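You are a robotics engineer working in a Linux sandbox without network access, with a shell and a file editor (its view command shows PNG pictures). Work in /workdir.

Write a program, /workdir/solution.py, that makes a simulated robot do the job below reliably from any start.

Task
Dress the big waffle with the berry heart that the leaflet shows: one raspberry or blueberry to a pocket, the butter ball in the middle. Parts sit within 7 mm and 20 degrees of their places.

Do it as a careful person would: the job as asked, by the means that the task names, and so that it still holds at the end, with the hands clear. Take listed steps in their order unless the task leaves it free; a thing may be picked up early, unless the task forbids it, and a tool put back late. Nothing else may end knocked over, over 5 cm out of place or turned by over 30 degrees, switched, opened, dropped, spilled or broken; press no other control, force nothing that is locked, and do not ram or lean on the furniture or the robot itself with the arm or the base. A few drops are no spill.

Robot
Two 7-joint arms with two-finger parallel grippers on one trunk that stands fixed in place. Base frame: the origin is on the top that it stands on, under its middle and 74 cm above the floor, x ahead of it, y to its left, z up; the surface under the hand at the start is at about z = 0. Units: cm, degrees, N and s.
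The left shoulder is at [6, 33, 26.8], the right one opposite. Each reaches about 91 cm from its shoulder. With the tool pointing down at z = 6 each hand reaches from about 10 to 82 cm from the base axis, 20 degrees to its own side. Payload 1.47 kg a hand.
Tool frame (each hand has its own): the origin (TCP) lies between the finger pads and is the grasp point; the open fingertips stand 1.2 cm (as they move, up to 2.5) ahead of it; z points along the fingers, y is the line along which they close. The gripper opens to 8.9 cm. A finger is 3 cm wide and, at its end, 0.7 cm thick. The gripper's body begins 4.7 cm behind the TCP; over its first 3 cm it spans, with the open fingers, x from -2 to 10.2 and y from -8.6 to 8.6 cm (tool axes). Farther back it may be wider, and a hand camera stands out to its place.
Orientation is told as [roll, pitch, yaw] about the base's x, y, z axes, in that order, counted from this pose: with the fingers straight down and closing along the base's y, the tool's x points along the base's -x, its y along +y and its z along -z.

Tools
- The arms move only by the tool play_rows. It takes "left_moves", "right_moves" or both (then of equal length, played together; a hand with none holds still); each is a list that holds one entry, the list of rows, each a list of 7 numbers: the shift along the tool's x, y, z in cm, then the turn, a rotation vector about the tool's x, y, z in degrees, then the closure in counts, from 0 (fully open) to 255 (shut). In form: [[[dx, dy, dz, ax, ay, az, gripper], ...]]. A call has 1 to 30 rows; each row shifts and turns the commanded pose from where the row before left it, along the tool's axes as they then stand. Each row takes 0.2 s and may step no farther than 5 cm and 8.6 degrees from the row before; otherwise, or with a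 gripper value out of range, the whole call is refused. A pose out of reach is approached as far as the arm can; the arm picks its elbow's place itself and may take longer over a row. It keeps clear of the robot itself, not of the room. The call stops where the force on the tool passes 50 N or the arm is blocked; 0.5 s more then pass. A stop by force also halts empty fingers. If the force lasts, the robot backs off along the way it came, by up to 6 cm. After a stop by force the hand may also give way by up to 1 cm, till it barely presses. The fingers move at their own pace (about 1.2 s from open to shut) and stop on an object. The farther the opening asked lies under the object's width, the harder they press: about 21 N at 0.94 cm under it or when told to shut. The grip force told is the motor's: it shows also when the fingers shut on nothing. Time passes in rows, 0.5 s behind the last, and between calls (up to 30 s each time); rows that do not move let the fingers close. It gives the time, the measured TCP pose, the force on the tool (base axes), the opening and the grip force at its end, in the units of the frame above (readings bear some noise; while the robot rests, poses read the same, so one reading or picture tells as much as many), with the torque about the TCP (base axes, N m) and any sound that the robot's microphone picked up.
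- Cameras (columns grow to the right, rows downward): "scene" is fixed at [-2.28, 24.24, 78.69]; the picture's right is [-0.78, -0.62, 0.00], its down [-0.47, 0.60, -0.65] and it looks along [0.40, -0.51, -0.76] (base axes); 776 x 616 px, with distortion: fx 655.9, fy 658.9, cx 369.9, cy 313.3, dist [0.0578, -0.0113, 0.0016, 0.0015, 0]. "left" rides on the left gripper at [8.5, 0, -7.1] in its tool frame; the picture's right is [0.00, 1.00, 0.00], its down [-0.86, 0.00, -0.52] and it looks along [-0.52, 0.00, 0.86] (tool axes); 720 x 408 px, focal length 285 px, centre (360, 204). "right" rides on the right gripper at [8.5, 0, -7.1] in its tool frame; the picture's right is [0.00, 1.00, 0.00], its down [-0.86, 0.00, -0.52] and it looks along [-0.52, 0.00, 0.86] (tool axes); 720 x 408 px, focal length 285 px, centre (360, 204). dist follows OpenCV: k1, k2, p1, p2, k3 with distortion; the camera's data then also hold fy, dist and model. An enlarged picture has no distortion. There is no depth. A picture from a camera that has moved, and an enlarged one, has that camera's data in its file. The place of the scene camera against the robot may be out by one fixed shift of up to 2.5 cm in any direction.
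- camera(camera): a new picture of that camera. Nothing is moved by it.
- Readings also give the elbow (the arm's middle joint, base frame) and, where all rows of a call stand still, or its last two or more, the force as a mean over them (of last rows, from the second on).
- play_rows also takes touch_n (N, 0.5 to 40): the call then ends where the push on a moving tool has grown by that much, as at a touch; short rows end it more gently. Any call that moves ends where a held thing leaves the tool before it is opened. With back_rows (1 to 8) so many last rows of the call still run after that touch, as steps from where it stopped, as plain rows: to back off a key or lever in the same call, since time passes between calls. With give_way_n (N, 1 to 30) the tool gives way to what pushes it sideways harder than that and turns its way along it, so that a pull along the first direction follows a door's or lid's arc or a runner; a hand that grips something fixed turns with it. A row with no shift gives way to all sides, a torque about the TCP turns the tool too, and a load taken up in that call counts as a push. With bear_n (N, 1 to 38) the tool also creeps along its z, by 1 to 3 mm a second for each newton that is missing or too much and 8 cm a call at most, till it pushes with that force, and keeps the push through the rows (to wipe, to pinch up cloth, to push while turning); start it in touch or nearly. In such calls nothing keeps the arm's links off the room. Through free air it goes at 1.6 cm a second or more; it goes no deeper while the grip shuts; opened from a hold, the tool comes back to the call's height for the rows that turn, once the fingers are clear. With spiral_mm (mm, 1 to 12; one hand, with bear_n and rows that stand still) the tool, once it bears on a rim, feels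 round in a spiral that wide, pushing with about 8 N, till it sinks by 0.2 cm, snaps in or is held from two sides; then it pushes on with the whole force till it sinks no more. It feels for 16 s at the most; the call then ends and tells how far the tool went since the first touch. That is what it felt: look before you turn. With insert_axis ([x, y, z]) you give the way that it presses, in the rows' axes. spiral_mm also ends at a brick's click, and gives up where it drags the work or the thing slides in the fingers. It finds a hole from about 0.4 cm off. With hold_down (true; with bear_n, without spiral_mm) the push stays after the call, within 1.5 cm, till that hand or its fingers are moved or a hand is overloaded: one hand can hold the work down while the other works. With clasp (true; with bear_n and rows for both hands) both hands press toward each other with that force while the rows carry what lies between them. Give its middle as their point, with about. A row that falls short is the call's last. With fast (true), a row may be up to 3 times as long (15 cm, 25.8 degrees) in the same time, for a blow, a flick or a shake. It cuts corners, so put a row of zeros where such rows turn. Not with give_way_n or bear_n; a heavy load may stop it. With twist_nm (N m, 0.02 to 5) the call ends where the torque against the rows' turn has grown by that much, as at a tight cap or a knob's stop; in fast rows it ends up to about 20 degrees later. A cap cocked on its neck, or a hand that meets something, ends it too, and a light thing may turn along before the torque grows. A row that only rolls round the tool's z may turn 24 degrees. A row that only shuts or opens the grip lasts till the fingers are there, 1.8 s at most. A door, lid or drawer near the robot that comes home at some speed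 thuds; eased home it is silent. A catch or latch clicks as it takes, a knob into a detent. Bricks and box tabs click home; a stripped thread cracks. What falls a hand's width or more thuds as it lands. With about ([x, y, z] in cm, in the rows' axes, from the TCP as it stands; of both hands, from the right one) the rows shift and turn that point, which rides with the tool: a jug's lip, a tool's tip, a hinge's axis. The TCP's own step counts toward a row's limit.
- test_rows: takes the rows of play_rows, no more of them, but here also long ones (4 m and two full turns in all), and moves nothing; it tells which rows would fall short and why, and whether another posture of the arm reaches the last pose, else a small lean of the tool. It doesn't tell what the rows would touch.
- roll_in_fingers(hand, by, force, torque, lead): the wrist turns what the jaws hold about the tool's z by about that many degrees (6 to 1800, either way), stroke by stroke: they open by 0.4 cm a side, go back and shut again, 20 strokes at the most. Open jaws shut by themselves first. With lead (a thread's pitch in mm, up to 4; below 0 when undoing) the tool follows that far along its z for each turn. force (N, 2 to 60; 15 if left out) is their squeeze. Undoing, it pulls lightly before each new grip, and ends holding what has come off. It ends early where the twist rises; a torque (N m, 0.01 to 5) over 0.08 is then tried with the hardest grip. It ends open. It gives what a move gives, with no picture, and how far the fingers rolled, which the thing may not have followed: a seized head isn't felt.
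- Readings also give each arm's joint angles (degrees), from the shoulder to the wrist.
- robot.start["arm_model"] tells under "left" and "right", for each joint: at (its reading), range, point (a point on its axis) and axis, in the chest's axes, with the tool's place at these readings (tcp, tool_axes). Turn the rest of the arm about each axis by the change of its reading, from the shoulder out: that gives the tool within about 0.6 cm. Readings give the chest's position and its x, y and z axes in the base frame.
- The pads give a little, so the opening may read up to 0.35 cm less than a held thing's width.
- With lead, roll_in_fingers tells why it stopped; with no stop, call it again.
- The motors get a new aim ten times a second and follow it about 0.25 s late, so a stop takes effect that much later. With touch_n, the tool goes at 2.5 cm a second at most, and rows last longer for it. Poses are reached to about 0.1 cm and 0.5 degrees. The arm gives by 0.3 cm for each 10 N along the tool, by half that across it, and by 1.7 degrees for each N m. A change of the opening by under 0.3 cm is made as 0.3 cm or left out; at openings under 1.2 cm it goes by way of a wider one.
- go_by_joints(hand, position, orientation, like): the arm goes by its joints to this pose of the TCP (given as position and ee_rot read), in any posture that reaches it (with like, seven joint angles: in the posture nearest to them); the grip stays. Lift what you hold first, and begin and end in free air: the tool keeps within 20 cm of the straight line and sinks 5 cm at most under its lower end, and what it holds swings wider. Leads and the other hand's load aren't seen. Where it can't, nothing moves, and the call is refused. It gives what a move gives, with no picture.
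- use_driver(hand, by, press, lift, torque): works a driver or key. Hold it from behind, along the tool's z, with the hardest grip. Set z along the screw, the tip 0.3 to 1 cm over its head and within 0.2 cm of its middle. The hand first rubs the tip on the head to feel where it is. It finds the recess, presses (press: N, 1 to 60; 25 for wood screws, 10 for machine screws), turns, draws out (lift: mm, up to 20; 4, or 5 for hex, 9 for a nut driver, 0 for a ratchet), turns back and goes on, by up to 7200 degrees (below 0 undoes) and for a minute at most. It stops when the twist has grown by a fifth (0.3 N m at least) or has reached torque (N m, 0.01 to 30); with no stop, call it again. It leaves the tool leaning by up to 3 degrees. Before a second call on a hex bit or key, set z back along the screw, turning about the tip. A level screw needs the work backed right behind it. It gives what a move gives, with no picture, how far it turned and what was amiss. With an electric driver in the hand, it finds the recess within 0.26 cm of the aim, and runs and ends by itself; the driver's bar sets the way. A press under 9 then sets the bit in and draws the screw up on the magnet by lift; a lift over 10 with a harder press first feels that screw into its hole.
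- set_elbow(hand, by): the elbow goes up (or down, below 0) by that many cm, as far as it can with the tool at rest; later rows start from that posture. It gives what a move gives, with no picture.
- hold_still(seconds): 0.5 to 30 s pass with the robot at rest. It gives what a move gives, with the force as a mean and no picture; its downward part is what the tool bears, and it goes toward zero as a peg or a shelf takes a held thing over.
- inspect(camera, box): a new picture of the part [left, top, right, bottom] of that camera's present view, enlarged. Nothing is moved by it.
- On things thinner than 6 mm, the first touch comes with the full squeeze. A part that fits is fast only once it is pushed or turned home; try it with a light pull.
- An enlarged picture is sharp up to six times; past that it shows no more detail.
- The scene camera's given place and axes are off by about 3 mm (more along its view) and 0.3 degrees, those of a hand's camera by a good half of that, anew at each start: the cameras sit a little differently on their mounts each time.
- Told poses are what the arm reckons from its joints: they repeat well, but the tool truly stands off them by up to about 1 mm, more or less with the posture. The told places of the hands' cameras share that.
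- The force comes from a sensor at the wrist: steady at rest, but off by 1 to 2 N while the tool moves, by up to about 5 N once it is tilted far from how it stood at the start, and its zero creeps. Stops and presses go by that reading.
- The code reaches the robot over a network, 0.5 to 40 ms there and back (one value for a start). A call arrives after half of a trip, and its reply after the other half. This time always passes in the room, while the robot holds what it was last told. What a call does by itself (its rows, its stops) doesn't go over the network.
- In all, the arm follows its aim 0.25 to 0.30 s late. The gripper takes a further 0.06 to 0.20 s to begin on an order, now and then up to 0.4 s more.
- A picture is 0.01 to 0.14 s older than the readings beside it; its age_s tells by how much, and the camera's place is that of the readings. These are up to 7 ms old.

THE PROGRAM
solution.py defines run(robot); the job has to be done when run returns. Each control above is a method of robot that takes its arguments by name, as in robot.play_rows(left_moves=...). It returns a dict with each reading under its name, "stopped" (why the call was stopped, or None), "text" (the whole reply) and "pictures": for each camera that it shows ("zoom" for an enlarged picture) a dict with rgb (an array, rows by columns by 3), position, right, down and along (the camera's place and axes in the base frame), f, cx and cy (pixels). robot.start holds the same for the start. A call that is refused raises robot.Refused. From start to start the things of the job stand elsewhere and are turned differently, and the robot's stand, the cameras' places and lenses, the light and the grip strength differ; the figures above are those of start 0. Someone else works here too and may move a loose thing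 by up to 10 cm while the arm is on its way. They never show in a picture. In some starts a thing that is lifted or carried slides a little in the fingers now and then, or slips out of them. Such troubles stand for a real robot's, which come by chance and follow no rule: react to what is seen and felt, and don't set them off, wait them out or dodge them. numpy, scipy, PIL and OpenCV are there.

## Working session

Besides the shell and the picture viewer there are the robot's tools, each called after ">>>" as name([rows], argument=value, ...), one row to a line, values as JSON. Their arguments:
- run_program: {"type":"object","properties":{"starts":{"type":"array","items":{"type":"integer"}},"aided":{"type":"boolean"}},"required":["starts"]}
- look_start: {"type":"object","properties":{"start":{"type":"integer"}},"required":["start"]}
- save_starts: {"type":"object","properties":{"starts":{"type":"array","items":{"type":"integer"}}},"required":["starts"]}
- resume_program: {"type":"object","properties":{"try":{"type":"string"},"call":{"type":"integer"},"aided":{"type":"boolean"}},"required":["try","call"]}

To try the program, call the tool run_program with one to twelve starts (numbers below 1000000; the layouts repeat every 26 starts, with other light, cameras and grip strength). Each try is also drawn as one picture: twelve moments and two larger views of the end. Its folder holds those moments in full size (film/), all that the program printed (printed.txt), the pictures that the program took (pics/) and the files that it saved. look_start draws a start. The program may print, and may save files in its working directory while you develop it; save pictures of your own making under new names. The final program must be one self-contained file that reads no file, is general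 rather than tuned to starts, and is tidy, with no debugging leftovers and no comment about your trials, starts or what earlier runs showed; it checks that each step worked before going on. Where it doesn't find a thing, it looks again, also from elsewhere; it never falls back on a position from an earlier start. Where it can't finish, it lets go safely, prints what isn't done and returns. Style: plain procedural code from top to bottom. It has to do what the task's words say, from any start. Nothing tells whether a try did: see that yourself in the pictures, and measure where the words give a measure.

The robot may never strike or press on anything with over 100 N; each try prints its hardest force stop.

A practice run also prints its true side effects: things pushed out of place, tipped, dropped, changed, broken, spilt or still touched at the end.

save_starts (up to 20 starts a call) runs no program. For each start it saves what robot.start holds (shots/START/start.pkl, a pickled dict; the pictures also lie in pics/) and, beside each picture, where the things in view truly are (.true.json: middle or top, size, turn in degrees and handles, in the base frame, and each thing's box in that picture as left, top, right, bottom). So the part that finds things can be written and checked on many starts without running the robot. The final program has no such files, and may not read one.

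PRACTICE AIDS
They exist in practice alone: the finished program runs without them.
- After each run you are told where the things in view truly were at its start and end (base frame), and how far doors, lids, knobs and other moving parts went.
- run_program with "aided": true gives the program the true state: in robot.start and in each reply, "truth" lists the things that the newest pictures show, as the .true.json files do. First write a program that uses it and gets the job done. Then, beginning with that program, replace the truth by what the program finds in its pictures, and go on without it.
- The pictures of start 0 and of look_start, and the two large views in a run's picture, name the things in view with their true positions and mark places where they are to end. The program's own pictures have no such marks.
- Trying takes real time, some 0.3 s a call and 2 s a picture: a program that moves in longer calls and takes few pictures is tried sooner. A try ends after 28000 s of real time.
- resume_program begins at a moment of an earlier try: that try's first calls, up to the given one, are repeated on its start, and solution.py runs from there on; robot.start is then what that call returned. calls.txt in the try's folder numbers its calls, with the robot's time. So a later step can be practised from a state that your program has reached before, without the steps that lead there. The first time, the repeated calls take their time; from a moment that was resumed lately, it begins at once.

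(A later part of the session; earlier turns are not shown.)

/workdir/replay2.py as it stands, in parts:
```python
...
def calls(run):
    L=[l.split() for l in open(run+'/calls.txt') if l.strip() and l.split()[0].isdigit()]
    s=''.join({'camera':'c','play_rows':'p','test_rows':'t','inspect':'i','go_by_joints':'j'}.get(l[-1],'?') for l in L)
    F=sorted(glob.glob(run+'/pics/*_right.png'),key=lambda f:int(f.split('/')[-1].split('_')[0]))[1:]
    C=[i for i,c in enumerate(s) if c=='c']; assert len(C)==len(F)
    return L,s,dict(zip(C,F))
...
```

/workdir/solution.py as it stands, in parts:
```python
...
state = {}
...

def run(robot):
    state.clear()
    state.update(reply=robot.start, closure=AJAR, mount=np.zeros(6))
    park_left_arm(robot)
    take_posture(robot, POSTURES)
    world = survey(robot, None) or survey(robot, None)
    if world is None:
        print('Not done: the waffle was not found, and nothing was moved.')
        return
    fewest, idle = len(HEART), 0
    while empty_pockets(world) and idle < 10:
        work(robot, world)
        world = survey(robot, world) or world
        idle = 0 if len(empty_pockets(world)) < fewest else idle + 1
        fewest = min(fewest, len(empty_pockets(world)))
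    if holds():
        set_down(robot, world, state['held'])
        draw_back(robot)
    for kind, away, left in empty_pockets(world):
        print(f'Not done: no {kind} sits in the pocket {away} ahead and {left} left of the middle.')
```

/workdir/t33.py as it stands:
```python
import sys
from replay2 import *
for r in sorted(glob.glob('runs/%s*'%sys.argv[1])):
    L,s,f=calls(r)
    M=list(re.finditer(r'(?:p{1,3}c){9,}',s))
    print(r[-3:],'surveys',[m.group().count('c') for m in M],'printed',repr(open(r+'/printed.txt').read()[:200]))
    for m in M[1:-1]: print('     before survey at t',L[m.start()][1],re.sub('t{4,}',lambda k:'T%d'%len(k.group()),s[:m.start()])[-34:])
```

>>> run_program(starts=[364,365,366,367,368,369,370,371,372,373,374,375])

```text
start 364: the program ran to its end; ended at 522 s after 412 calls; force stops 0; side effects: none; picture: runs/079_start364/film.png
truly, at the start (base frame, cm): raspberry middle [30.7, -9.3, 1.4], turned -169.0 degrees; raspberry middle [36.4, -7.5, 1.4], turned 130.0 degrees; raspberry middle [43.9, -12.8, 1.4], turned -148.0 degrees; blueberry middle [47.8, -25.8, 0.8], turned 51.0 degrees; blueberry middle [11.4, -0.7, 0.8], turned 92.0 degrees; raspberry middle [37.4, -25.5, 1.0], turned 162.0 degrees; raspberry middle [50.5, -31.7, 1.0], turned 103.0 degrees; blueberry middle [30.1, -15.8, 1.2], turned 19.0 degrees; butter ball middle [50.1, -8.4, 1.3], turned 136.0 degrees; blueberry middle [41.4, -25.2, 0.8], turned 12.0 degrees; raspberry middle [26.2, -17.5, 1.4], turned 85.0 degrees; raspberry middle [16.9, -9.0, 1.0], turned 85.0 degrees; blueberry middle [40.3, -12.3, 1.2], turned -44.0 degrees; raspberry middle [30.2, -24.3, 1.0], turned 12.0 degrees; raspberry middle [50.5, -12.8,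 1.4], turned -162.0 degrees; plunger middle [51.5, -59.8, 8.9], turned 0.0 degrees
truly, at the end (base frame, cm): raspberry middle [35.8, -35.6, 3.4], turned -141.0 degrees; raspberry middle [35.9, -46.4, 3.4], turned 130.0 degrees; raspberry middle [33.2, -38.3, 3.4], turned -117.0 degrees; blueberry middle [33.1, -41.0, 3.2], turned 79.0 degrees; raspberry middle [38.5, -35.6, 3.4], turned 142.0 degrees; blueberry middle [35.9, -43.7, 3.2], turned -45.0 degrees; raspberry middle [38.5, -46.5, 3.4], turned 101.0 degrees; raspberry middle [33.1, -43.7, 3.4], turned 133.0 degrees; blueberry middle [35.9, -38.3, 3.2], turned 138.0 degrees; butter ball middle [35.8, -41.1, 3.3], turned 143.0 degrees; blueberry middle [38.5, -38.4, 3.2], turned -142.0 degrees; raspberry middle [38.5, -41.0, 3.4], turned 177.0 degrees; raspberry middle [41.3, -43.7, 3.4], turned 112.0 degrees; blueberry middle [38.6, -43.7, 3.2], turned -13.0 degrees; raspberry middle [41.3, -38.4, 3.4], turned 40.0 degrees; raspberry middle [30.5, -41.0, 3.4], turned 18.0 degrees

start 365: the program ran to its end; ended at 628 s after 510 calls; force stops 0; side effects: none; picture: runs/079_start365/film.png
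truly, at the start (base frame, cm): raspberry middle [26.3, -6.1, 1.4], turned -29.0 degrees; raspberry middle [34.1, -19.9, 1.0], turned 109.0 degrees; raspberry middle [13.8, -24.1, 1.0], turned -50.0 degrees; blueberry middle [25.1, -21.0, 0.8], turned -120.0 degrees; raspberry middle [2.0, -11.6, 1.0], turned -39.0 degrees; blueberry middle [12.3, -12.0, 0.8], turned 36.0 degrees; raspberry middle [6.6, 5.0, 1.0], turned 113.0 degrees; raspberry middle [46.4, -6.0, 1.4], turned 143.0 degrees; blueberry middle [11.0, -5.4, 0.8], turned 28.0 degrees; butter ball middle [41.2, -1.3, 1.3], turned 117.0 degrees; blueberry middle [41.9, -10.1, 1.2], turned 123.0 degrees; raspberry middle [22.1, -11.6, 1.4], turned -90.0 degrees; raspberry middle [47.0, -9.9, 1.4], turned -52.0 degrees; blueberry middle [34.2, -10.8, 1.2], turned -43.0 degrees; raspberry middle [46.3, -18.6, 1.0], turned 160.0 degrees; raspberry middle [46.5, -22.6, 1.0], turned 122.0 degrees
truly, at the end (base frame, cm): raspberry middle [33.6, -30.6, 3.4], turned 90.0 degrees; raspberry middle [36.2, -38.7, 3.4], turned -41.0 degrees; raspberry middle [25.5, -36.1, 3.4], turned 67.0 degrees; blueberry middle [30.7, -38.7, 3.2], turned -180.0 degrees; raspberry middle [33.6, -36.0, 3.4], turned -25.0 degrees; blueberry middle [30.7, -33.2, 3.2], turned 157.0 degrees; raspberry middle [33.5, -41.3, 3.4], turned -7.0 degrees; raspberry middle [28.1, -38.7, 3.4], turned 144.0 degrees; blueberry middle [33.5, -33.3, 3.2], turned 12.0 degrees; butter ball middle [30.8, -35.9, 3.3], turned 117.0 degrees; blueberry middle [28.1, -35.9, 3.2], turned -47.0 degrees; raspberry middle [36.2, -33.2, 3.4], turned 89.0 degrees; raspberry middle [28.2, -33.3, 3.4], turned -52.0 degrees; blueberry middle [33.6, -38.6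, 3.2], turned -13.0 degrees; raspberry middle [30.9, -41.4, 3.4], turned 177.0 degrees; raspberry middle [30.8, -30.6, 3.4], turned 121.0 degrees

start 366: the program ran to its end; ended at 515 s after 396 calls; force stops 0; side effects: none; picture: runs/079_start366/film.png
truly, at the start (base frame, cm): raspberry middle [35.0, -14.0, 1.0], turned -152.0 degrees; raspberry middle [40.2, -6.0, 1.4], turned -115.0 degrees; raspberry middle [34.1, -4.5, 1.4], turned -30.0 degrees; blueberry middle [40.2, 1.0, 1.2], turned -23.0 degrees; raspberry middle [26.9, -6.1, 1.4], turned -104.0 degrees; blueberry middle [50.5, 1.4, 1.2], turned -105.0 degrees; raspberry middle [14.7, -13.3, 1.0], turned 118.0 degrees; raspberry middle [51.1, -23.3, 1.0], turned -69.0 degrees; blueberry middle [8.0, -11.4, 0.8], turned -150.0 degrees; butter ball middle [52.1, -8.0, 1.3], turned -162.0 degrees; blueberry middle [44.4, -5.3, 1.2], turned -70.0 degrees; raspberry middle [18.0, -23.4, 1.0], turned 117.0 degrees; raspberry middle [46.8, -15.5, 1.0], turned -58.0 degrees; blueberry middle [30.1, -2.6, 1.2], turned -31.0 degrees; raspberry middle [10.2, -3.5, 1.0], turned 146.0 degrees; raspberry middle [19.5, -13.6, 1.0], turned 12.0 degrees
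truly, at the end (base frame, cm): raspberry middle [35.9, -25.6, 3.4], turned -121.0 degrees; raspberry middle [33.2, -28.3, 3.4], turned -84.0 degrees; raspberry middle [35.8, -36.4, 3.4], turned 1.0 degrees; blueberry middle [38.4, -33.7, 3.2], turned -174.0 degrees; raspberry middle [38.5, -36.4, 3.4], turned -162.0 degrees; blueberry middle [33.1, -31.0, 3.2], turned -118.0 degrees; raspberry middle [41.2, -28.3, 3.4], turned -33.0 degrees; raspberry middle [30.5, -30.8, 3.4], turned 109.0 degrees; blueberry middle [35.8, -28.4, 3.2], turned -47.0 degrees; butter ball middle [35.8, -31.1, 3.3], turned -144.0 degrees; blueberry middle [38.5, -28.3, 3.2], turned 144.0 degrees; raspberry middle [38.6, -31.0, 3.4], turned 122.0 degrees; raspberry middle [33.2, -33.7, 3.4], turned -29.0 degrees; blueberry middle [35.9, -33.6, 3.2], turned 90.0 degrees; raspberry middle [38.4, -25.6, 3.4], turned -33.0 degrees; raspberry middle [41.1, -33.7, 3.4], turned -140.0 degrees

start 367: the program ran to its end; ended at 526 s after 412 calls; force stops 0; side effects: none; picture: runs/079_start367/film.png
truly, at the start (base frame, cm): raspberry middle [47.7, -11.0, 1.0], turned -99.0 degrees; raspberry middle [49.2, -5.3, 1.4], turned 15.0 degrees; raspberry middle [7.4, -8.0, 1.0], turned -138.0 degrees; blueberry middle [18.7, -0.9, 0.8], turned -79.0 degrees; raspberry middle [42.6, -16.8, 1.0], turned -165.0 degrees; blueberry middle [37.6, -6.5, 1.2], turned -12.0 degrees; raspberry middle [50.8, -1.4, 1.4], turned -69.0 degrees; blueberry middle [37.0, -16.1, 0.8], turned 164.0 degrees; butter ball middle [15.4, -13.1, 0.9], turned -24.0 degrees; blueberry middle [14.7, -22.4, 0.8], turned 62.0 degrees; raspberry middle [44.0, 1.6, 1.4], turned 137.0 degrees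; raspberry middle [43.1, -13.2, 1.0], turned 177.0 degrees; blueberry middle [9.6, -0.8, 0.8], turned 41.0 degrees; raspberry middle [33.0, -5.9, 1.4], turned -48.0 degrees; raspberry middle [30.0, -13.0, 1.0], turned 98.0 degrees; plunger middle [51.5, -49.8, 8.9], turned 0.0 degrees
truly, at the end (base frame, cm): raspberry middle [35.8, -36.4, 3.4], turned 173.0 degrees; raspberry middle [33.3, -28.2, 3.4], turned 43.0 degrees; raspberry middle [41.3, -28.2, 3.4], turned 143.0 degrees; blueberry middle [38.7, -28.3, 3.2], turned -48.0 degrees; raspberry middle [38.6, -36.4, 3.4], turned 122.0 degrees; blueberry middle [33.3, -31.0, 3.2], turned -11.0 degrees; raspberry middle [38.7, -31.0, 3.4], turned 165.0 degrees; raspberry middle [30.6, -31.0, 3.4], turned -72.0 degrees; blueberry middle [38.7, -33.7, 3.2], turned -178.0 degrees; butter ball middle [35.8, -30.9, 3.3], turned 5.0 degrees; blueberry middle [35.8, -28.3, 3.2], turned -159.0 degrees; raspberry middle [33.3, -33.7, 3.4], turned 166.0 degrees; raspberry middle [36.0, -25.6, 3.4], turned -151.0 degrees; blueberry middle [35.9, -33.6, 3.2], turned 165.0 degrees; raspberry middle [38.5, -25.5, 3.4], turned 72.0 degrees; raspberry middle [41.2, -33.7, 3.4], turned -52.0 degrees

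start 368: the program ran to its end; ended at 603 s after 476 calls; force stops 0; side effects: none; picture: runs/079_start368/film.png
truly, at the start (base frame, cm): raspberry middle [44.0, -6.4, 1.4], turned -88.0 degrees; raspberry middle [33.4, -23.9, 1.0], turned -3.0 degrees; raspberry middle [20.7, -33.0, 1.0], turned 71.0 degrees; blueberry middle [40.0, -24.8, 0.8], turned 134.0 degrees; raspberry middle [14.4, -13.3, 1.0], turned 117.0 degrees; blueberry middle [48.2, -6.1, 1.2], turned 112.0 degrees; raspberry middle [39.4, -14.9, 1.4], turned 56.0 degrees; raspberry middle [39.0, -11.0, 1.4], turned -170.0 degrees; butter ball middle [46.5, -12.7, 1.3], turned 111.0 degrees; blueberry middle [46.8, -18.1, 1.2], turned -92.0 degrees; raspberry middle [50.6, -26.8, 1.0], turned 4.0 degrees; raspberry middle [24.5, -23.9, 1.0], turned -159.0 degrees; blueberry middle [19.5, -38.2, 0.8], turned 89.0 degrees; raspberry middle [51.3, -15.0, 1.4], turned 117.0 degrees; raspberry middle [45.9, -24.7, 1.0], turned -93.0 degrees; mini mould middle [41.8, 0.4, 0.7], turned -90.0 degrees
truly, at the end (base frame, cm): raspberry middle [33.2, -43.7, 3.4], turned 179.0 degrees; raspberry middle [41.1, -43.7, 3.4], turned 28.0 degrees; raspberry middle [38.4, -35.6, 3.4], turned 23.0 degrees; blueberry middle [38.6, -38.2, 3.2], turned 164.0 degrees; raspberry middle [41.2, -38.3, 3.4], turned -36.0 degrees; blueberry middle [33.1, -41.0, 3.2], turned 23.0 degrees; raspberry middle [38.6, -46.5, 3.4], turned -17.0 degrees; raspberry middle [35.9, -35.6, 3.4], turned -143.0 degrees; blueberry middle [35.8, -38.3, 3.2], turned -130.0 degrees; butter ball middle [35.8, -41.0, 3.3], turned 80.0 degrees; blueberry middle [38.6, -43.6, 3.2], turned -178.0 degrees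; raspberry middle [33.2, -38.3, 3.4], turned 19.0 degrees; raspberry middle [38.6, -40.9, 3.4], turned -130.0 degrees; blueberry middle [35.8, -43.6, 3.2], turned -103.0 degrees; raspberry middle [30.5, -41.0, 3.4], turned 115.0 degrees; raspberry middle [35.8, -46.4, 3.4], turned -65.0 degrees

start 369: the program ran to its end; ended at 538 s after 413 calls; force stops 0; side effects: none; picture: runs/079_start369/film.png
truly, at the start (base frame, cm): raspberry middle [36.8, -26.0, 1.0], turned -150.0 degrees; raspberry middle [18.1, -28.4, 1.0], turned 24.0 degrees; raspberry middle [21.3, -10.3, 1.0], turned 65.0 degrees; blueberry middle [27.1, -23.1, 0.8], turned 114.0 degrees; raspberry middle [41.2, -8.7, 1.4], turned 14.0 degrees; blueberry middle [51.9, -23.7, 0.8], turned -162.0 degrees; raspberry middle [45.5, -9.2, 1.4], turned -107.0 degrees; raspberry middle [17.9, -17.5, 1.0], turned -31.0 degrees; blueberry middle [47.5, -25.6, 0.8], turned 166.0 degrees; butter ball middle [39.6, -21.5, 0.9], turned 17.0 degrees; blueberry middle [12.4, -17.5, 0.8], turned -79.0 degrees; raspberry middle [33.5, -21.7, 1.0], turned -33.0 degrees; raspberry middle [50.7, -16.3, 1.4], turned -7.0 degrees; blueberry middle [46.2, -15.1, 1.2], turned 95.0 degrees; raspberry middle [8.0, -15.9, 1.0], turned -97.0 degrees; raspberry middle [29.3, -7.2, 1.4], turned -115.0 degrees
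truly, at the end (base frame, cm): raspberry middle [35.9, -35.6, 3.4], turned -137.0 degrees; raspberry middle [38.5, -35.6, 3.4], turned -30.0 degrees; raspberry middle [41.2, -43.7, 3.4], turned -114.0 degrees; blueberry middle [35.8, -43.7, 3.2], turned 55.0 degrees; raspberry middle [33.1, -38.2, 3.4], turned 42.0 degrees; blueberry middle [33.2, -41.0, 3.2], turned -144.0 degrees; raspberry middle [33.2, -43.7, 3.4], turned -74.0 degrees; raspberry middle [41.3, -38.3, 3.4], turned -179.0 degrees; blueberry middle [38.5, -38.4, 3.2], turned 15.0 degrees; butter ball middle [35.7, -41.1, 3.3], turned 19.0 degrees; blueberry middle [35.8, -38.3, 3.2], turned -138.0 degrees; raspberry middle [38.5, -46.5, 3.4], turned -52.0 degrees; raspberry middle [30.4, -41.0, 3.4], turned -6.0 degrees; blueberry middle [38.4, -43.7, 3.2], turned -56.0 degrees; raspberry middle [38.6, -41.0, 3.4], turned -160.0 degrees; raspberry middle [35.8, -46.4, 3.4], turned -26.0 degrees

start 370: the program ran to its end; ended at 648 s after 511 calls; force stops 0; side effects: none; picture: runs/079_start370/film.png
truly, at the start (base frame, cm): raspberry middle [29.8, -21.7, 1.0], turned 175.0 degrees; raspberry middle [28.0, -25.4, 1.0], turned 100.0 degrees; raspberry middle [51.4, -1.5, 1.0], turned -147.0 degrees; blueberry middle [9.9, -10.5, 0.8], turned -154.0 degrees; raspberry middle [32.4, -26.1, 1.0], turned -90.0 degrees; blueberry middle [15.9, -29.6, 0.8], turned -110.0 degrees; raspberry middle [46.9, -5.9, 1.4], turned -75.0 degrees; raspberry middle [13.9, -21.4, 1.0], turned -110.0 degrees; blueberry middle [7.6, -20.6, 0.8], turned -131.0 degrees; butter ball middle [23.2, -22.7, 0.9], turned 65.0 degrees; blueberry middle [40.0, -9.4, 1.2], turned 107.0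 degrees; raspberry middle [45.5, -14.4, 1.4], turned -85.0 degrees; raspberry middle [29.8, -8.5, 1.4], turned 116.0 degrees; blueberry middle [43.3, -5.9, 1.2], turned 178.0 degrees; raspberry middle [23.8, -16.7, 1.4], turned -173.0 degrees; raspberry middle [46.2, -36.2, 1.0], turned -56.0 degrees
truly, at the end (base frame, cm): raspberry middle [36.2, -38.2, 3.4], turned -96.0 degrees; raspberry middle [33.6, -40.9, 3.4], turned 129.0 degrees; raspberry middle [25.5, -41.0, 3.4], turned -107.0 degrees; blueberry middle [30.9, -38.2, 3.2], turned -55.0 degrees; raspberry middle [36.1, -43.6, 3.4], turned 108.0 degrees; blueberry middle [30.9, -43.7, 3.2], turned 5.0 degrees; raspberry middle [28.2, -43.7, 3.4], turned -44.0 degrees; raspberry middle [33.4, -35.6, 3.4], turned -173.0 degrees; blueberry middle [33.6, -38.2, 3.2], turned -107.0 degrees; butter ball middle [30.9, -41.0, 3.3], turned 66.0 degrees; blueberry middle [33.6, -43.7, 3.2], turned 141.0 degrees; raspberry middle [28.2, -38.3, 3.4], turned -73.0 degrees; raspberry middle [30.9, -35.6, 3.4], turned 143.0 degrees; blueberry middle [28.2, -41.0, 3.2], turned 86.0 degrees; raspberry middle [33.4, -46.5, 3.4], turned 126.0 degrees; raspberry middle [30.9, -46.4, 3.4], turned -38.0 degrees

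start 371: the program ran to its end; ended at 766 s after 662 calls; force stops 0; side effects: none; picture: runs/079_start371/film.png
truly, at the start (base frame, cm): raspberry middle [50.6, 2.7, 1.4], turned -97.0 degrees; raspberry middle [11.1, 5.2, 1.0], turned -126.0 degrees; raspberry middle [13.9, -22.8, 1.0], turned -35.0 degrees; blueberry middle [20.6, -21.8, 0.8], turned -83.0 degrees; raspberry middle [19.2, -26.6, 1.0], turned -96.0 degrees; blueberry middle [23.5, -5.0, 1.2], turned -39.0 degrees; raspberry middle [43.8, -13.6, 1.0], turned -158.0 degrees; raspberry middle [4.1, -20.8, 1.0], turned -134.0 degrees; blueberry middle [50.2, -7.0, 1.2], turned 73.0 degrees; butter ball middle [6.4, -10.8, 0.9], turned 106.0 degrees; blueberry middle [22.7, -16.5, 0.8], turned -148.0 degrees; raspberry middle [15.3, 3.6, 1.0], turned 18.0 degrees; raspberry middle [10.2, -8.1, 1.0], turned 179.0 degrees; blueberry middle [28.9, 3.1, 1.2], turned 101.0 degrees; raspberry middle [37.4, -14.1, 1.0], turned 90.0 degrees; raspberry middle [46.2, 2.2, 1.4], turned 9.0 degrees
truly, at the end (base frame, cm): raspberry middle [30.4, -31.0, 3.4], turned -90.0 degrees; raspberry middle [35.9, -36.4, 3.4], turned -107.0 degrees; raspberry middle [41.3, -33.7, 3.4], turned -11.0 degrees; blueberry middle [35.8, -28.4, 3.2], turned -144.0 degrees; raspberry middle [38.6, -31.0, 3.4], turned -67.0 degrees; blueberry middle [38.7, -28.3, 3.2], turned -35.0 degrees; raspberry middle [33.3, -28.3, 3.4], turned -128.0 degrees; raspberry middle [38.5, -25.6, 3.4], turned -125.0 degrees; blueberry middle [33.2, -31.0, 3.2], turned 135.0 degrees; butter ball middle [35.9, -31.0, 3.3], turned 161.0 degrees; blueberry middle [35.8, -33.6, 3.2], turned -26.0 degrees; raspberry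 middle [35.9, -25.5, 3.4], turned 49.0 degrees; raspberry middle [41.3, -28.3, 3.4], turned 180.0 degrees; blueberry middle [38.4, -33.6, 3.2], turned 9.0 degrees; raspberry middle [38.5, -36.4, 3.4], turned -151.0 degrees; raspberry middle [33.2, -33.7, 3.4], turned 8.0 degrees

start 372: the program ran to its end; ended at 576 s after 447 calls; force stops 0; side effects: none; picture: runs/079_start372/film.png
truly, at the start (base frame, cm): raspberry middle [34.1, -18.0, 1.0], turned -65.0 degrees; raspberry middle [3.1, -15.6, 1.0], turned 102.0 degrees; raspberry middle [16.6, -19.0, 1.0], turned 58.0 degrees; blueberry middle [26.7, -12.7, 1.2], turned 62.0 degrees; raspberry middle [28.5, -21.2, 1.0], turned -177.0 degrees; blueberry middle [11.7, -5.4, 0.8], turned 35.0 degrees; raspberry middle [46.4, -31.6, 1.0], turned 24.0 degrees; raspberry middle [19.2, -7.3, 1.4], turned -84.0 degrees; blueberry middle [10.6, -25.0, 0.8], turned -143.0 degrees; butter ball middle [43.6, -8.7, 1.3], turned 167.0 degrees; blueberry middle [35.2, -0.8, 1.2], turned -170.0 degrees; raspberry middle [18.7, -12.4, 1.4], turned 27.0 degrees; raspberry middle [37.9, -13.3, 1.4], turned -168.0 degrees; blueberry middle [44.3, -3.5, 1.2], turned -56.0 degrees; raspberry middle [23.3, -8.7, 1.4], turned -120.0 degrees; raspberry middle [12.4, -14.8, 1.0], turned -57.0 degrees
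truly, at the end (base frame, cm): raspberry middle [28.2, -33.2, 3.4], turned -36.0 degrees; raspberry middle [36.2, -33.3, 3.4], turned -64.0 degrees; raspberry middle [33.6, -35.9, 3.4], turned 87.0 degrees; blueberry middle [30.9, -38.8, 3.2], turned -121.0 degrees; raspberry middle [33.4, -41.5, 3.4], turned 154.0 degrees; blueberry middle [30.8, -33.3, 3.2], turned -70.0 degrees; raspberry middle [25.4, -36.0, 3.4], turned 37.0 degrees; raspberry middle [30.9, -30.6, 3.4], turned -84.0 degrees; blueberry middle [33.4, -33.3, 3.2], turned 108.0 degrees; butter ball middle [30.9, -36.1, 3.3], turned -164.0 degrees; blueberry middle [33.5, -38.7, 3.2], turned -78.0 degrees; raspberry middle [33.5, -30.5, 3.4], turned 146.0 degrees; raspberry middle [28.1, -38.7, 3.4], turned -78.0 degrees; blueberry middle [28.1, -36.0, 3.2], turned -28.0 degrees; raspberry middle [30.8, -41.4, 3.4], turned -90.0 degrees; raspberry middle [36.1, -38.7, 3.4], turned 151.0 degrees

start 373: the program ran to its end; ended at 580 s after 490 calls; force stops 0; side effects: none; picture: runs/079_start373/film.png
truly, at the start (base frame, cm): raspberry middle [21.7, -18.4, 1.0], turned -155.0 degrees; raspberry middle [36.3, -21.0, 1.0], turned 131.0 degrees; raspberry middle [1.5, -21.8, 1.0], turned 100.0 degrees; blueberry middle [10.9, -10.9, 0.8], turned -6.0 degrees; raspberry middle [31.6, -20.6, 1.0], turned -159.0 degrees; blueberry middle [44.8, -2.2, 1.2], turned -86.0 degrees; raspberry middle [24.2, -10.3, 1.4], turned -127.0 degrees; raspberry middle [46.9, -6.1, 1.4], turned -18.0 degrees; blueberry middle [37.0, -4.8, 1.2], turned -26.0 degrees; butter ball middle [46.1, -18.6, 0.9], turned 149.0 degrees; blueberry middle [41.3, -17.3, 0.8], turned 103.0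 degrees; raspberry middle [31.7, -7.1, 1.4], turned 122.0 degrees; raspberry middle [41.6, -10.2, 1.4], turned -34.0 degrees; blueberry middle [2.3, -7.9, 0.8], turned 70.0 degrees; raspberry middle [33.4, -12.7, 1.4], turned -176.0 degrees; mini mould middle [45.3, 5.4, 0.7], turned -90.0 degrees
truly, at the end (base frame, cm): raspberry middle [33.6, -36.0, 3.4], turned -125.0 degrees; raspberry middle [33.5, -41.4, 3.4], turned 70.0 degrees; raspberry middle [33.5, -30.5, 3.4], turned -126.0 degrees; blueberry middle [30.9, -33.3, 3.2], turned 98.0 degrees; raspberry middle [36.2, -33.4, 3.4], turned -130.0 degrees; blueberry middle [28.0, -35.9, 3.2], turned 95.0 degrees; raspberry middle [36.1, -38.7, 3.4], turned 81.0 degrees; raspberry middle [25.5, -36.0, 3.4], turned -19.0 degrees; blueberry middle [33.6, -38.6, 3.2], turned 0.0 degrees; butter ball middle [30.9, -36.0, 3.3], turned 165.0 degrees; blueberry middle [33.6, -33.3, 3.2], turned 106.0 degrees; raspberry middle [28.1, -33.3, 3.4], turned 61.0 degrees; raspberry middle [28.2, -38.7, 3.4], turned -2.0 degrees; blueberry middle [30.8, -38.6, 3.2], turned 40.0 degrees; raspberry middle [30.8, -30.6, 3.4], turned -72.0 degrees; raspberry middle [30.8, -41.4, 3.4], turned -86.0 degrees

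start 374: the program ran to its end; ended at 529 s after 431 calls; force stops 0; side effects: none; picture: runs/079_start374/film.png
truly, at the start (base frame, cm): raspberry middle [50.2, -31.2, 1.0], turned 173.0 degrees; raspberry middle [48.4, -14.2, 1.4], turned 30.0 degrees; raspberry middle [42.1, -26.3, 1.0], turned 29.0 degrees; blueberry middle [35.0, -25.0, 0.8], turned 3.0 degrees; raspberry middle [24.7, -23.1, 1.0], turned 148.0 degrees; blueberry middle [40.2, -12.5, 1.2], turned 11.0 degrees; raspberry middle [28.8, -6.1, 1.4], turned -176.0 degrees; raspberry middle [35.5, -6.2, 1.4], turned -148.0 degrees; blueberry middle [50.1, -26.8, 0.8], turned -107.0 degrees; butter ball middle [41.4, -5.9, 1.3], turned 0.0 degrees; blueberry middle [29.5, -26.2, 0.8], turned -144.0 degrees; raspberry middle [23.8, -8.4, 1.4], turned -54.0 degrees; raspberry middle [10.5, -23.8, 1.0], turned -165.0 degrees; blueberry middle [21.4, -12.5, 0.8], turned -148.0 degrees; raspberry middle [35.3, -11.8, 1.4], turned 62.0 degrees; raspberry middle [19.9, -30.9, 1.0], turned 42.0 degrees
truly, at the end (base frame, cm): raspberry middle [33.2, -43.7, 3.4], turned -156.0 degrees; raspberry middle [30.5, -41.0, 3.4], turned -119.0 degrees; raspberry middle [35.9, -46.4, 3.4], turned 60.0 degrees; blueberry middle [38.6, -38.3, 3.2], turned 37.0 degrees; raspberry middle [38.5, -41.1, 3.4], turned 92.0 degrees; blueberry middle [38.6, -43.7, 3.2], turned 35.0 degrees; raspberry middle [38.5, -46.3, 3.4], turned -174.0 degrees; raspberry middle [33.2, -38.3, 3.4], turned 122.0 degrees; blueberry middle [33.2, -41.0, 3.2], turned -72.0 degrees; butter ball middle [35.7, -41.0, 3.3], turned -2.0 degrees; blueberry middle [35.9, -38.2, 3.2], turned -22.0 degrees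; raspberry middle [38.5, -35.5, 3.4], turned 35.0 degrees; raspberry middle [41.2, -38.3, 3.4], turned 62.0 degrees; blueberry middle [35.7, -43.7, 3.2], turned -53.0 degrees; raspberry middle [35.8, -35.6, 3.4], turned 92.0 degrees; raspberry middle [41.3, -43.6, 3.4], turned 71.0 degrees

start 375: the program ran to its end; ended at 842 s after 660 calls; force stops 0; side effects: none; picture: runs/079_start375/film.png
truly, at the start (base frame, cm): raspberry middle [25.5, -6.1, 1.4], turned -11.0 degrees; raspberry middle [39.1, -6.4, 1.4], turned -116.0 degrees; raspberry middle [40.3, -2.7, 1.4], turned -2.0 degrees; blueberry middle [26.6, -1.5, 1.2], turned 93.0 degrees; raspberry middle [13.2, -3.1, 1.0], turned 128.0 degrees; blueberry middle [44.9, -2.7, 1.2], turned -54.0 degrees; raspberry middle [14.7, -24.1, 1.0], turned 4.0 degrees; raspberry middle [9.2, -20.4, 1.0], turned -98.0 degrees; blueberry middle [36.6, -21.2, 0.8], turned 80.0 degrees; butter ball middle [40.4, -12.7, 1.3], turned -100.0 degrees; blueberry middle [14.9, -30.8, 0.8], turned 30.0 degrees; raspberry middle [19.8, -3.0, 1.4], turned 39.0 degrees; raspberry middle [0.4, -16.2, 1.0], turned -41.0 degrees; blueberry middle [29.4, -17.9, 0.8], turned -1.0 degrees; raspberry middle [46.5, -25.7, 1.0], turned 26.0 degrees; raspberry middle [40.7, -18.9, 1.0], turned -89.0 degrees
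truly, at the end (base frame, cm): raspberry middle [33.6, -41.3, 3.4], turned 110.0 degrees; raspberry middle [28.3, -38.7, 3.4], turned -84.0 degrees; raspberry middle [25.4, -36.0, 3.4], turned -180.0 degrees; blueberry middle [28.2, -36.0, 3.2], turned -2.0 degrees; raspberry middle [36.1, -38.7, 3.4], turned -79.0 degrees; blueberry middle [33.7, -33.2, 3.2], turned 164.0 degrees; raspberry middle [36.4, -33.3, 3.4], turned 42.0 degrees; raspberry middle [30.8, -30.7, 3.4], turned -162.0 degrees; blueberry middle [30.9, -38.6, 3.2], turned -162.0 degrees; butter ball middle [30.9, -36.1, 3.3], turned -98.0 degrees; blueberry middle [33.7, -38.7, 3.2], turned 70.0 degrees; raspberry middle [33.7, -30.4, 3.4], turned 144.0 degrees; raspberry middle [33.7, -36.0, 3.4], turned -38.0 degrees; blueberry middle [31.0, -33.1, 3.2], turned 119.0 degrees; raspberry middle [28.3, -33.2, 3.4], turned 27.0 degrees; raspberry middle [31.0, -41.5, 3.4], turned -59.0 degrees
```

```bash
cd /workdir && cmp solution.py bak2/final_v2.py && echo SAME; ls runs/079_start364 runs/079_start364/film; for d in runs/079_*; do echo "$d: printed=[$(cat $d/printed.txt | head -5)]"; done; python3 t33.py 079 2>&1 | tail -40
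```

```text
SAME
runs/079_start364:
calls.txt
film
film.png
pics
printed.txt
solution.py

runs/079_start364/film:
00_0s.png
01_25s.png
02_53s.png
03_79s.png
04_106s.png
05_138s.png
06_186s.png
07_229s.png
08_284s.png
09_355s.png
10_442s.png
11_522s.png
runs/079_start364: printed=[]
runs/079_start365: printed=[]
runs/079_start366: printed=[]
runs/079_start367: printed=[]
runs/079_start368: printed=[]
runs/079_start369: printed=[]
runs/079_start370: printed=[]
runs/079_start371: printed=[]
runs/079_start372: printed=[]
runs/079_start373: printed=[]
runs/079_start374: printed=[]
runs/079_start375: printed=[]
364 surveys [9, 9] printed ''
365 surveys [9, 9, 9, 9] printed ''
     before survey at t 205.8 ppppcttpctppppppppppppppptpcppppjj
     before survey at t 273.1 cpcpcttpctpppppptpcipppppcT6pppppj
366 surveys [9, 9] printed ''
367 surveys [9, 9] printed ''
368 surveys [9, 9, 9] printed ''
     before survey at t 77.8 cpcpcttppctppppppppppppppptpcppppj
369 surveys [9, 9] printed ''
370 surveys [9, 9, 9] printed ''
     before survey at t 329.8 pcttpctpppppptpcipppppcttpcppppjjj
371 surveys [9, 16, 9, 9] printed ''
     before survey at t 77.6 cpcpcttpctppppppppppppppptpcppppjj
     before survey at t 667.5 ppptpcipppppcttpctpppppptppppppppj
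372 surveys [9, 9, 9] printed ''
     before survey at t 196.2 ppppcttpctpppppptppcipppppcppppjjj
373 surveys [16, 9] printed ''
374 surveys [9, 9] printed ''
375 surveys [9, 9, 9, 9, 9, 9] printed ''
     before survey at t 82.5 cpcpcttppctppptpctppptpctpppppppjj
     before survey at t 238.7 pppppcttpctppptpctppptpctpppppppjj
     before survey at t 329.6 pppppcttpctppptpctppptpctpppppppjj
     before survey at t 449.6 ipppppcttpctppptpctppptpctpppppppj
```

View /workdir/runs/079_start375/film.png

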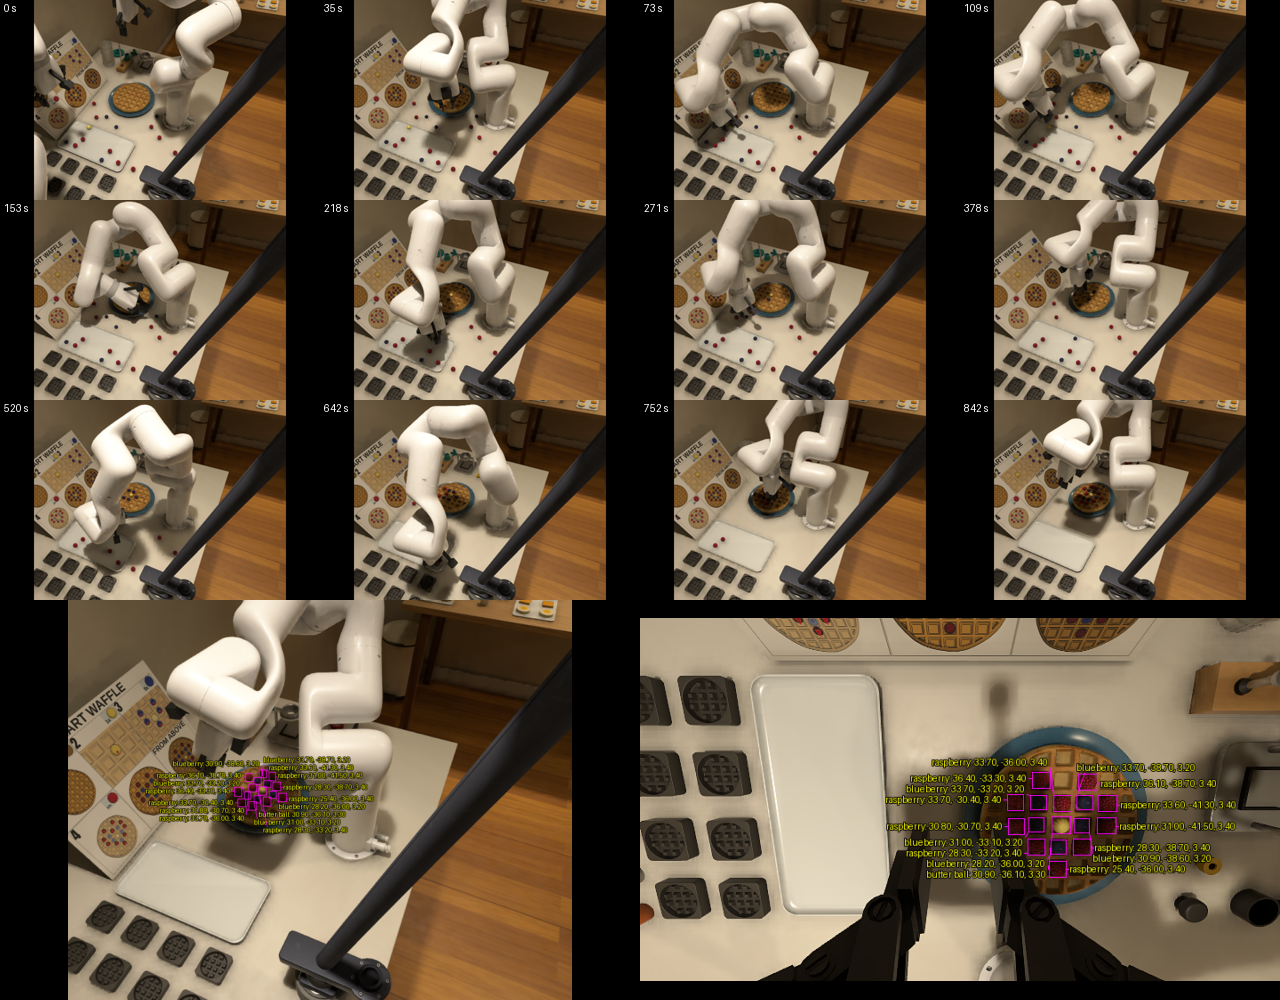

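```bash
cd /workdir && sed -n 1,140p runs/079_start375/calls.txt | cut -c1-200; ls runs/079_start375/pics | head -60; cat replay2.py | head -60
```

```text
1 4.8 s play_rows
2 6.5 s go_by_joints
3 8.4 s go_by_joints
4 10.0 s go_by_joints
5 11.6 s go_by_joints
6 13.2 s go_by_joints
7 14.6 s go_by_joints
8 16.0 s go_by_joints
9 17.5 s play_rows
10 19.3 s play_rows
11 19.3 s camera
12 21.3 s play_rows
13 21.3 s camera
14 23.1 s play_rows
15 23.2 s camera
16 26.1 s play_rows
17 26.1 s camera
18 29.9 s play_rows
19 29.9 s camera
20 31.5 s play_rows
21 31.5 s camera
22 33.1 s play_rows
23 33.1 s camera
24 35.2 s play_rows
25 35.3 s camera
26 37.6 s play_rows
27 37.6 s camera
28 41.8 s test_rows
29 41.9 s test_rows
30 48.4 s play_rows
31 49.4 s play_rows
32 49.4 s camera
33 49.4 s test_rows
34 52.2 s play_rows
35 54.7 s play_rows
36 56.5 s play_rows
37 56.5 s test_rows
38 58.3 s play_rows
39 58.3 s camera
40 58.3 s test_rows
41 61.1 s play_rows
42 63.7 s play_rows
43 65.4 s play_rows
44 65.4 s test_rows
45 67.6 s play_rows
46 67.6 s camera
47 67.7 s test_rows
48 70.4 s play_rows
49 73.0 s play_rows
50 74.8 s play_rows
51 75.7 s play_rows
52 76.7 s play_rows
53 77.6 s play_rows
54 79.0 s play_rows
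55 80.4 s go_by_joints
56 81.8 s go_by_joints
57 82.5 s play_rows
58 84.4 s play_rows
59 84.5 s camera
60 86.4 s play_rows
61 86.4 s camera
62 88.3 s play_rows
63 88.3 s camera
64 91.3 s play_rows
65 91.3 s camera
66 95.1 s play_rows
67 95.1 s camera
68 96.6 s play_rows
69 96.7 s camera
70 98.2 s play_rows
71 98.2 s camera
72 100.4 s play_rows
73 100.4 s camera
74 102.8 s play_rows
75 102.8 s camera
76 105.2 s test_rows
77 105.2 s test_rows
78 109.4 s play_rows
79 109.4 s camera
80 109.5 s test_rows
81 112.2 s play_rows
82 115.0 s play_rows
83 116.7 s play_rows
84 116.7 s test_rows
85 118.5 s play_rows
86 118.5 s camera
87 118.5 s test_rows
88 121.3 s play_rows
89 123.9 s play_rows
90 125.7 s play_rows
91 125.7 s test_rows
92 127.6 s play_rows
93 127.6 s camera
94 127.7 s test_rows
95 130.4 s play_rows
96 133.4 s play_rows
97 134.3 s play_rows
98 135.3 s play_rows
99 136.0 s play_rows
100 137.8 s play_rows
101 137.8 s test_rows
102 140.4 s play_rows
103 140.4 s camera
104 140.4 s inspect
105 142.4 s play_rows
106 145.1 s play_rows
107 146.1 s play_rows
108 147.6 s play_rows
109 148.6 s play_rows
110 148.6 s camera
111 149.0 s test_rows
112 149.0 s test_rows
113 152.8 s play_rows
114 152.8 s camera
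115 152.8 s test_rows
116 155.4 s play_rows
117 158.1 s play_rows
118 159.1 s play_rows
119 160.0 s play_rows
120 160.8 s play_rows
121 162.6 s play_rows
122 162.6 s test_rows
123 162.7 s test_rows
124 165.8 s play_rows
125 168.4 s play_rows
126 171.2 s play_rows
127 172.1 s play_rows
128 173.5 s play_rows
129 174.4 s play_rows
130 174.5 s camera
131 174.9 s test_rows
132 174.9 s test_rows
133 177.8 s play_rows
134 177.9 s camera
135 177.9 s test_rows
136 180.7 s play_rows
137 183.6 s play_rows
138 184.8 s play_rows
139 185.7 s play_rows
140 186.5 s play_rows
000_left.json
000_left.png
000_right.json
000_right.png
000_scene.json
000_scene.png
014_right.json
014_right.png
016_right.json
016_right.png
019_right.json
019_right.png
021_right.json
021_right.png
024_right.json
024_right.png
026_right.json
026_right.png
028_right.json
028_right.png
031_right.json
031_right.png
033_right.json
033_right.png
040_right.json
040_right.png
048_right.json
048_right.png
057_right.json
057_right.png
073_right.json
073_right.png
075_right.json
075_right.png
077_right.json
077_right.png
080_right.json
080_right.png
082_right.json
082_right.png
085_right.json
085_right.png
087_right.json
087_right.png
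089_right.json
089_right.png
092_right.json
092_right.png
097_right.json
097_right.png
105_right.json
105_right.png
113_right.json
113_right.png
125_right.json
125_right.png
126_zoom.json
126_zoom.png
133_right.json
133_right.png
"""Loads runs of the plain final file: the tool's frame is got from the told camera."""
import numpy as np, json, glob, re
from PIL import Image
from final import *
np.set_printoptions(suppress=True, precision=2, linewidth=220)
_c=json.load(open('start0/pics/000_right.json'))
def calls(run):
    L=[l.split() for l in open(run+'/calls.txt') if l.strip() and l.split()[0].isdigit()]
    s=''.join({'camera':'c','play_rows':'p','test_rows':'t','inspect':'i','go_by_joints':'j'}.get(l[-1],'?') for l in L)
    F=sorted(glob.glob(run+'/pics/*_right.png'),key=lambda f:int(f.split('/')[-1].split('_')[0]))[1:]
    C=[i for i,c in enumerate(s) if c=='c']; assert len(C)==len(F)
    return L,s,dict(zip(C,F))
A=np.array([[0,1,0],[-0.857,0,-0.515],[-0.515,0,0.857]]); A/=np.linalg.norm(A,axis=1,keepdims=True)
def pic(f):
    c=json.load(open(f[:-4]+'.json'))
    p={k:np.array(v) if isinstance(v,list) else v for k,v in c.items()}
    W=np.array([p['right'],p['down'],p['along']]).T
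    frame=W@A
    u,_,vt=np.linalg.svd(frame); frame=u@vt
    p['tool']=(p['position']-frame@np.array([8.5,0,-7.1]),frame); p['rgb']=np.array(Image.open(f).convert('RGB')); p['file']=f
    return p
def surveys(run):
    L,s,f=calls(run)
    return [[f[i] for i in range(m.start(),m.end()) if s[i]=='c'] for m in re.finditer(r'(?:p{1,3}c){9,}',s)]
```

```bash
cd /workdir && cat > meas079.py <<'EOF'
import numpy as np
E={
364:"r35.8,-35.6 r35.9,-46.4 r33.2,-38.3 b33.1,-41.0 r38.5,-35.6 b35.9,-43.7 r38.5,-46.5 r33.1,-43.7 b35.9,-38.3 u35.8,-41.1 b38.5,-38.4 r38.5,-41.0 r41.3,-43.7 b38.6,-43.7 r41.3,-38.4 r30.5,-41.0",
365:"r33.6,-30.6 r36.2,-38.7 r25.5,-36.1 b30.7,-38.7 r33.6,-36.0 b30.7,-33.2 r33.5,-41.3 r28.1,-38.7 b33.5,-33.3 u30.8,-35.9 b28.1,-35.9 r36.2,-33.2 r28.2,-33.3 b33.6,-38.6 r30.9,-41.4 r30.8,-30.6",
366:"r35.9,-25.6 r33.2,-28.3 r35.8,-36.4 b38.4,-33.7 r38.5,-36.4 b33.1,-31.0 r41.2,-28.3 r30.5,-30.8 b35.8,-28.4 u35.8,-31.1 b38.5,-28.3 r38.6,-31.0 r33.2,-33.7 b35.9,-33.6 r38.4,-25.6 r41.1,-33.7",
367:"r35.8,-36.4 r33.3,-28.2 r41.3,-28.2 b38.7,-28.3 r38.6,-36.4 b33.3,-31.0 r38.7,-31.0 r30.6,-31.0 b38.7,-33.7 u35.8,-30.9 b35.8,-28.3 r33.3,-33.7 r36.0,-25.6 b35.9,-33.6 r38.5,-25.5 r41.2,-33.7",
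368:"r33.2,-43.7 r41.1,-43.7 r38.4,-35.6 b38.6,-38.2 r41.2,-38.3 b33.1,-41.0 r38.6,-46.5 r35.9,-35.6 b35.8,-38.3 u35.8,-41.0 b38.6,-43.6 r33.2,-38.3 r38.6,-40.9 b35.8,-43.6 r30.5,-41.0 r35.8,-46.4",
369:"r35.9,-35.6 r38.5,-35.6 r41.2,-43.7 b35.8,-43.7 r33.1,-38.2 b33.2,-41.0 r33.2,-43.7 r41.3,-38.3 b38.5,-38.4 u35.7,-41.1 b35.8,-38.3 r38.5,-46.5 r30.4,-41.0 b38.4,-43.7 r38.6,-41.0 r35.8,-46.4",
370:"r36.2,-38.2 r33.6,-40.9 r25.5,-41.0 b30.9,-38.2 r36.1,-43.6 b30.9,-43.7 r28.2,-43.7 r33.4,-35.6 b33.6,-38.2 u30.9,-41.0 b33.6,-43.7 r28.2,-38.3 r30.9,-35.6 b28.2,-41.0 r33.4,-46.5 r30.9,-46.4",
371:"r30.4,-31.0 r35.9,-36.4 r41.3,-33.7 b35.8,-28.4 r38.6,-31.0 b38.7,-28.3 r33.3,-28.3 r38.5,-25.6 b33.2,-31.0 u35.9,-31.0 b35.8,-33.6 r35.9,-25.5 r41.3,-28.3 b38.4,-33.6 r38.5,-36.4 r33.2,-33.7",
372:"r28.2,-33.2 r36.2,-33.3 r33.6,-35.9 b30.9,-38.8 r33.4,-41.5 b30.8,-33.3 r25.4,-36.0 r30.9,-30.6 b33.4,-33.3 u30.9,-36.1 b33.5,-38.7 r33.5,-30.5 r28.1,-38.7 b28.1,-36.0 r30.8,-41.4 r36.1,-38.7",
373:"r33.6,-36.0 r33.5,-41.4 r33.5,-30.5 b30.9,-33.3 r36.2,-33.4 b28.0,-35.9 r36.1,-38.7 r25.5,-36.0 b33.6,-38.6 u30.9,-36.0 b33.6,-33.3 r28.1,-33.3 r28.2,-38.7 b30.8,-38.6 r30.8,-30.6 r30.8,-41.4",
374:"r33.2,-43.7 r30.5,-41.0 r35.9,-46.4 b38.6,-38.3 r38.5,-41.1 b38.6,-43.7 r38.5,-46.3 r33.2,-38.3 b33.2,-41.0 u35.7,-41.0 b35.9,-38.2 r38.5,-35.5 r41.2,-38.3 b35.7,-43.7 r35.8,-35.6 r41.3,-43.6",
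375:"r33.6,-41.3 r28.3,-38.7 r25.4,-36.0 b28.2,-36.0 r36.1,-38.7 b33.7,-33.2 r36.4,-33.3 r30.8,-30.7 b30.9,-38.6 u30.9,-36.1 b33.7,-38.7 r33.7,-30.4 r33.7,-36.0 b31.0,-33.1 r28.3,-33.2 r31.0,-41.5"}
H={('u',0,0)}|{('b',*p) for p in [(0,1),(0,-1),(1,1),(1,-1),(-1,0)]}|{('r',*p) for p in [(1,0),(2,1),(2,-1),(1,2),(1,-2),(0,2),(0,-2),(-1,1),(-1,-1),(-2,0)]}
C=np.array([(x,y) for x in (30.85,35.85) for y in (-41,-36,-31,-21)])
for s,t in E.items():
    P=[(w[0],np.array(eval(w[1:]))) for w in t.split()]
    u=[p for k,p in P if k=='u'][0]; c=C[np.linalg.norm(C-u,axis=1).argmin()]
    got={(k,*np.rint((p-c)/2.7).astype(int).tolist()) for k,p in P}
    err=max(np.linalg.norm(p-c-2.7*np.rint((p-c)/2.7)) for k,p in P)
    print(s,'heart' if got==H else 'WRONG',f'worst {err*10:.1f} mm')
EOF
python3 meas079.py
```

```text
364 heart worst 1.1 mm
365 heart worst 1.8 mm
366 heart worst 2.1 mm
367 heart worst 1.8 mm
368 heart worst 1.5 mm
369 heart worst 1.8 mm
370 heart worst 1.8 mm
371 heart worst 1.8 mm
372 heart worst 1.8 mm
373 heart worst 1.8 mm
374 heart worst 1.5 mm
375 heart worst 2.5 mm
```

```bash
cd /workdir && python3 - <<'EOF'
s=open('bak2/final_v2.py').read()
s=s.replace("def run(robot):\n    state.clear()\n","def run(robot):\n    if robot.start['clock'] > 1:\n        print(robot.start['stopped'])\n        print(robot.start['text'])\n        return\n    state.clear()\n")
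open('solution.py','w').write(s)
EOF
diff solution.py bak2/final_v2.py; python3 - <<'EOF'
import re
L=[l.split() for l in open('/workdir/runs/079_start375/calls.txt') if l.strip() and l.split()[0].isdigit()]
s=''.join({'camera':'c','play_rows':'p','test_rows':'t','inspect':'i','go_by_joints':'j'}.get(l[-1],'?') for l in L)
for m in re.finditer(r'ct(p+)',s):
    n=len(m.group(1)); i=m.start()+2
    if n in (3,7,2): print(n,[ (L[k][0],round(float(L[k][1])-float(L[k-1][1]),1)) for k in range(i,i+min(n,3))])
EOF
```

```text
1035,1038d1034
<     if robot.start['clock'] > 1:
<         print(robot.start['stopped'])
<         print(robot.start['text'])
<         return
3 [('34', 2.8), ('35', 2.5), ('36', 1.8)]
3 [('41', 2.8), ('42', 2.6), ('43', 1.7)]
7 [('48', 2.7), ('49', 2.6), ('50', 1.8)]
3 [('81', 2.7), ('82', 2.8), ('83', 1.7)]
3 [('88', 2.8), ('89', 2.6), ('90', 1.8)]
3 [('157', 2.8), ('158', 2.3), ('159', 1.7)]
3 [('164', 2.8), ('165', 2.4), ('166', 1.7)]
7 [('171', 2.8), ('172', 2.6), ('173', 1.8)]
3 [('226', 2.8), ('227', 2.4), ('228', 1.7)]
3 [('233', 2.7), ('234', 2.6), ('235', 1.7)]
7 [('240', 2.9), ('241', 2.3), ('242', 1.8)]
3 [('317', 2.8), ('318', 2.6), ('319', 1.7)]
3 [('324', 2.8), ('325', 2.3), ('326', 1.8)]
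7 [('331', 2.7), ('332', 2.4), ('333', 1.8)]
```

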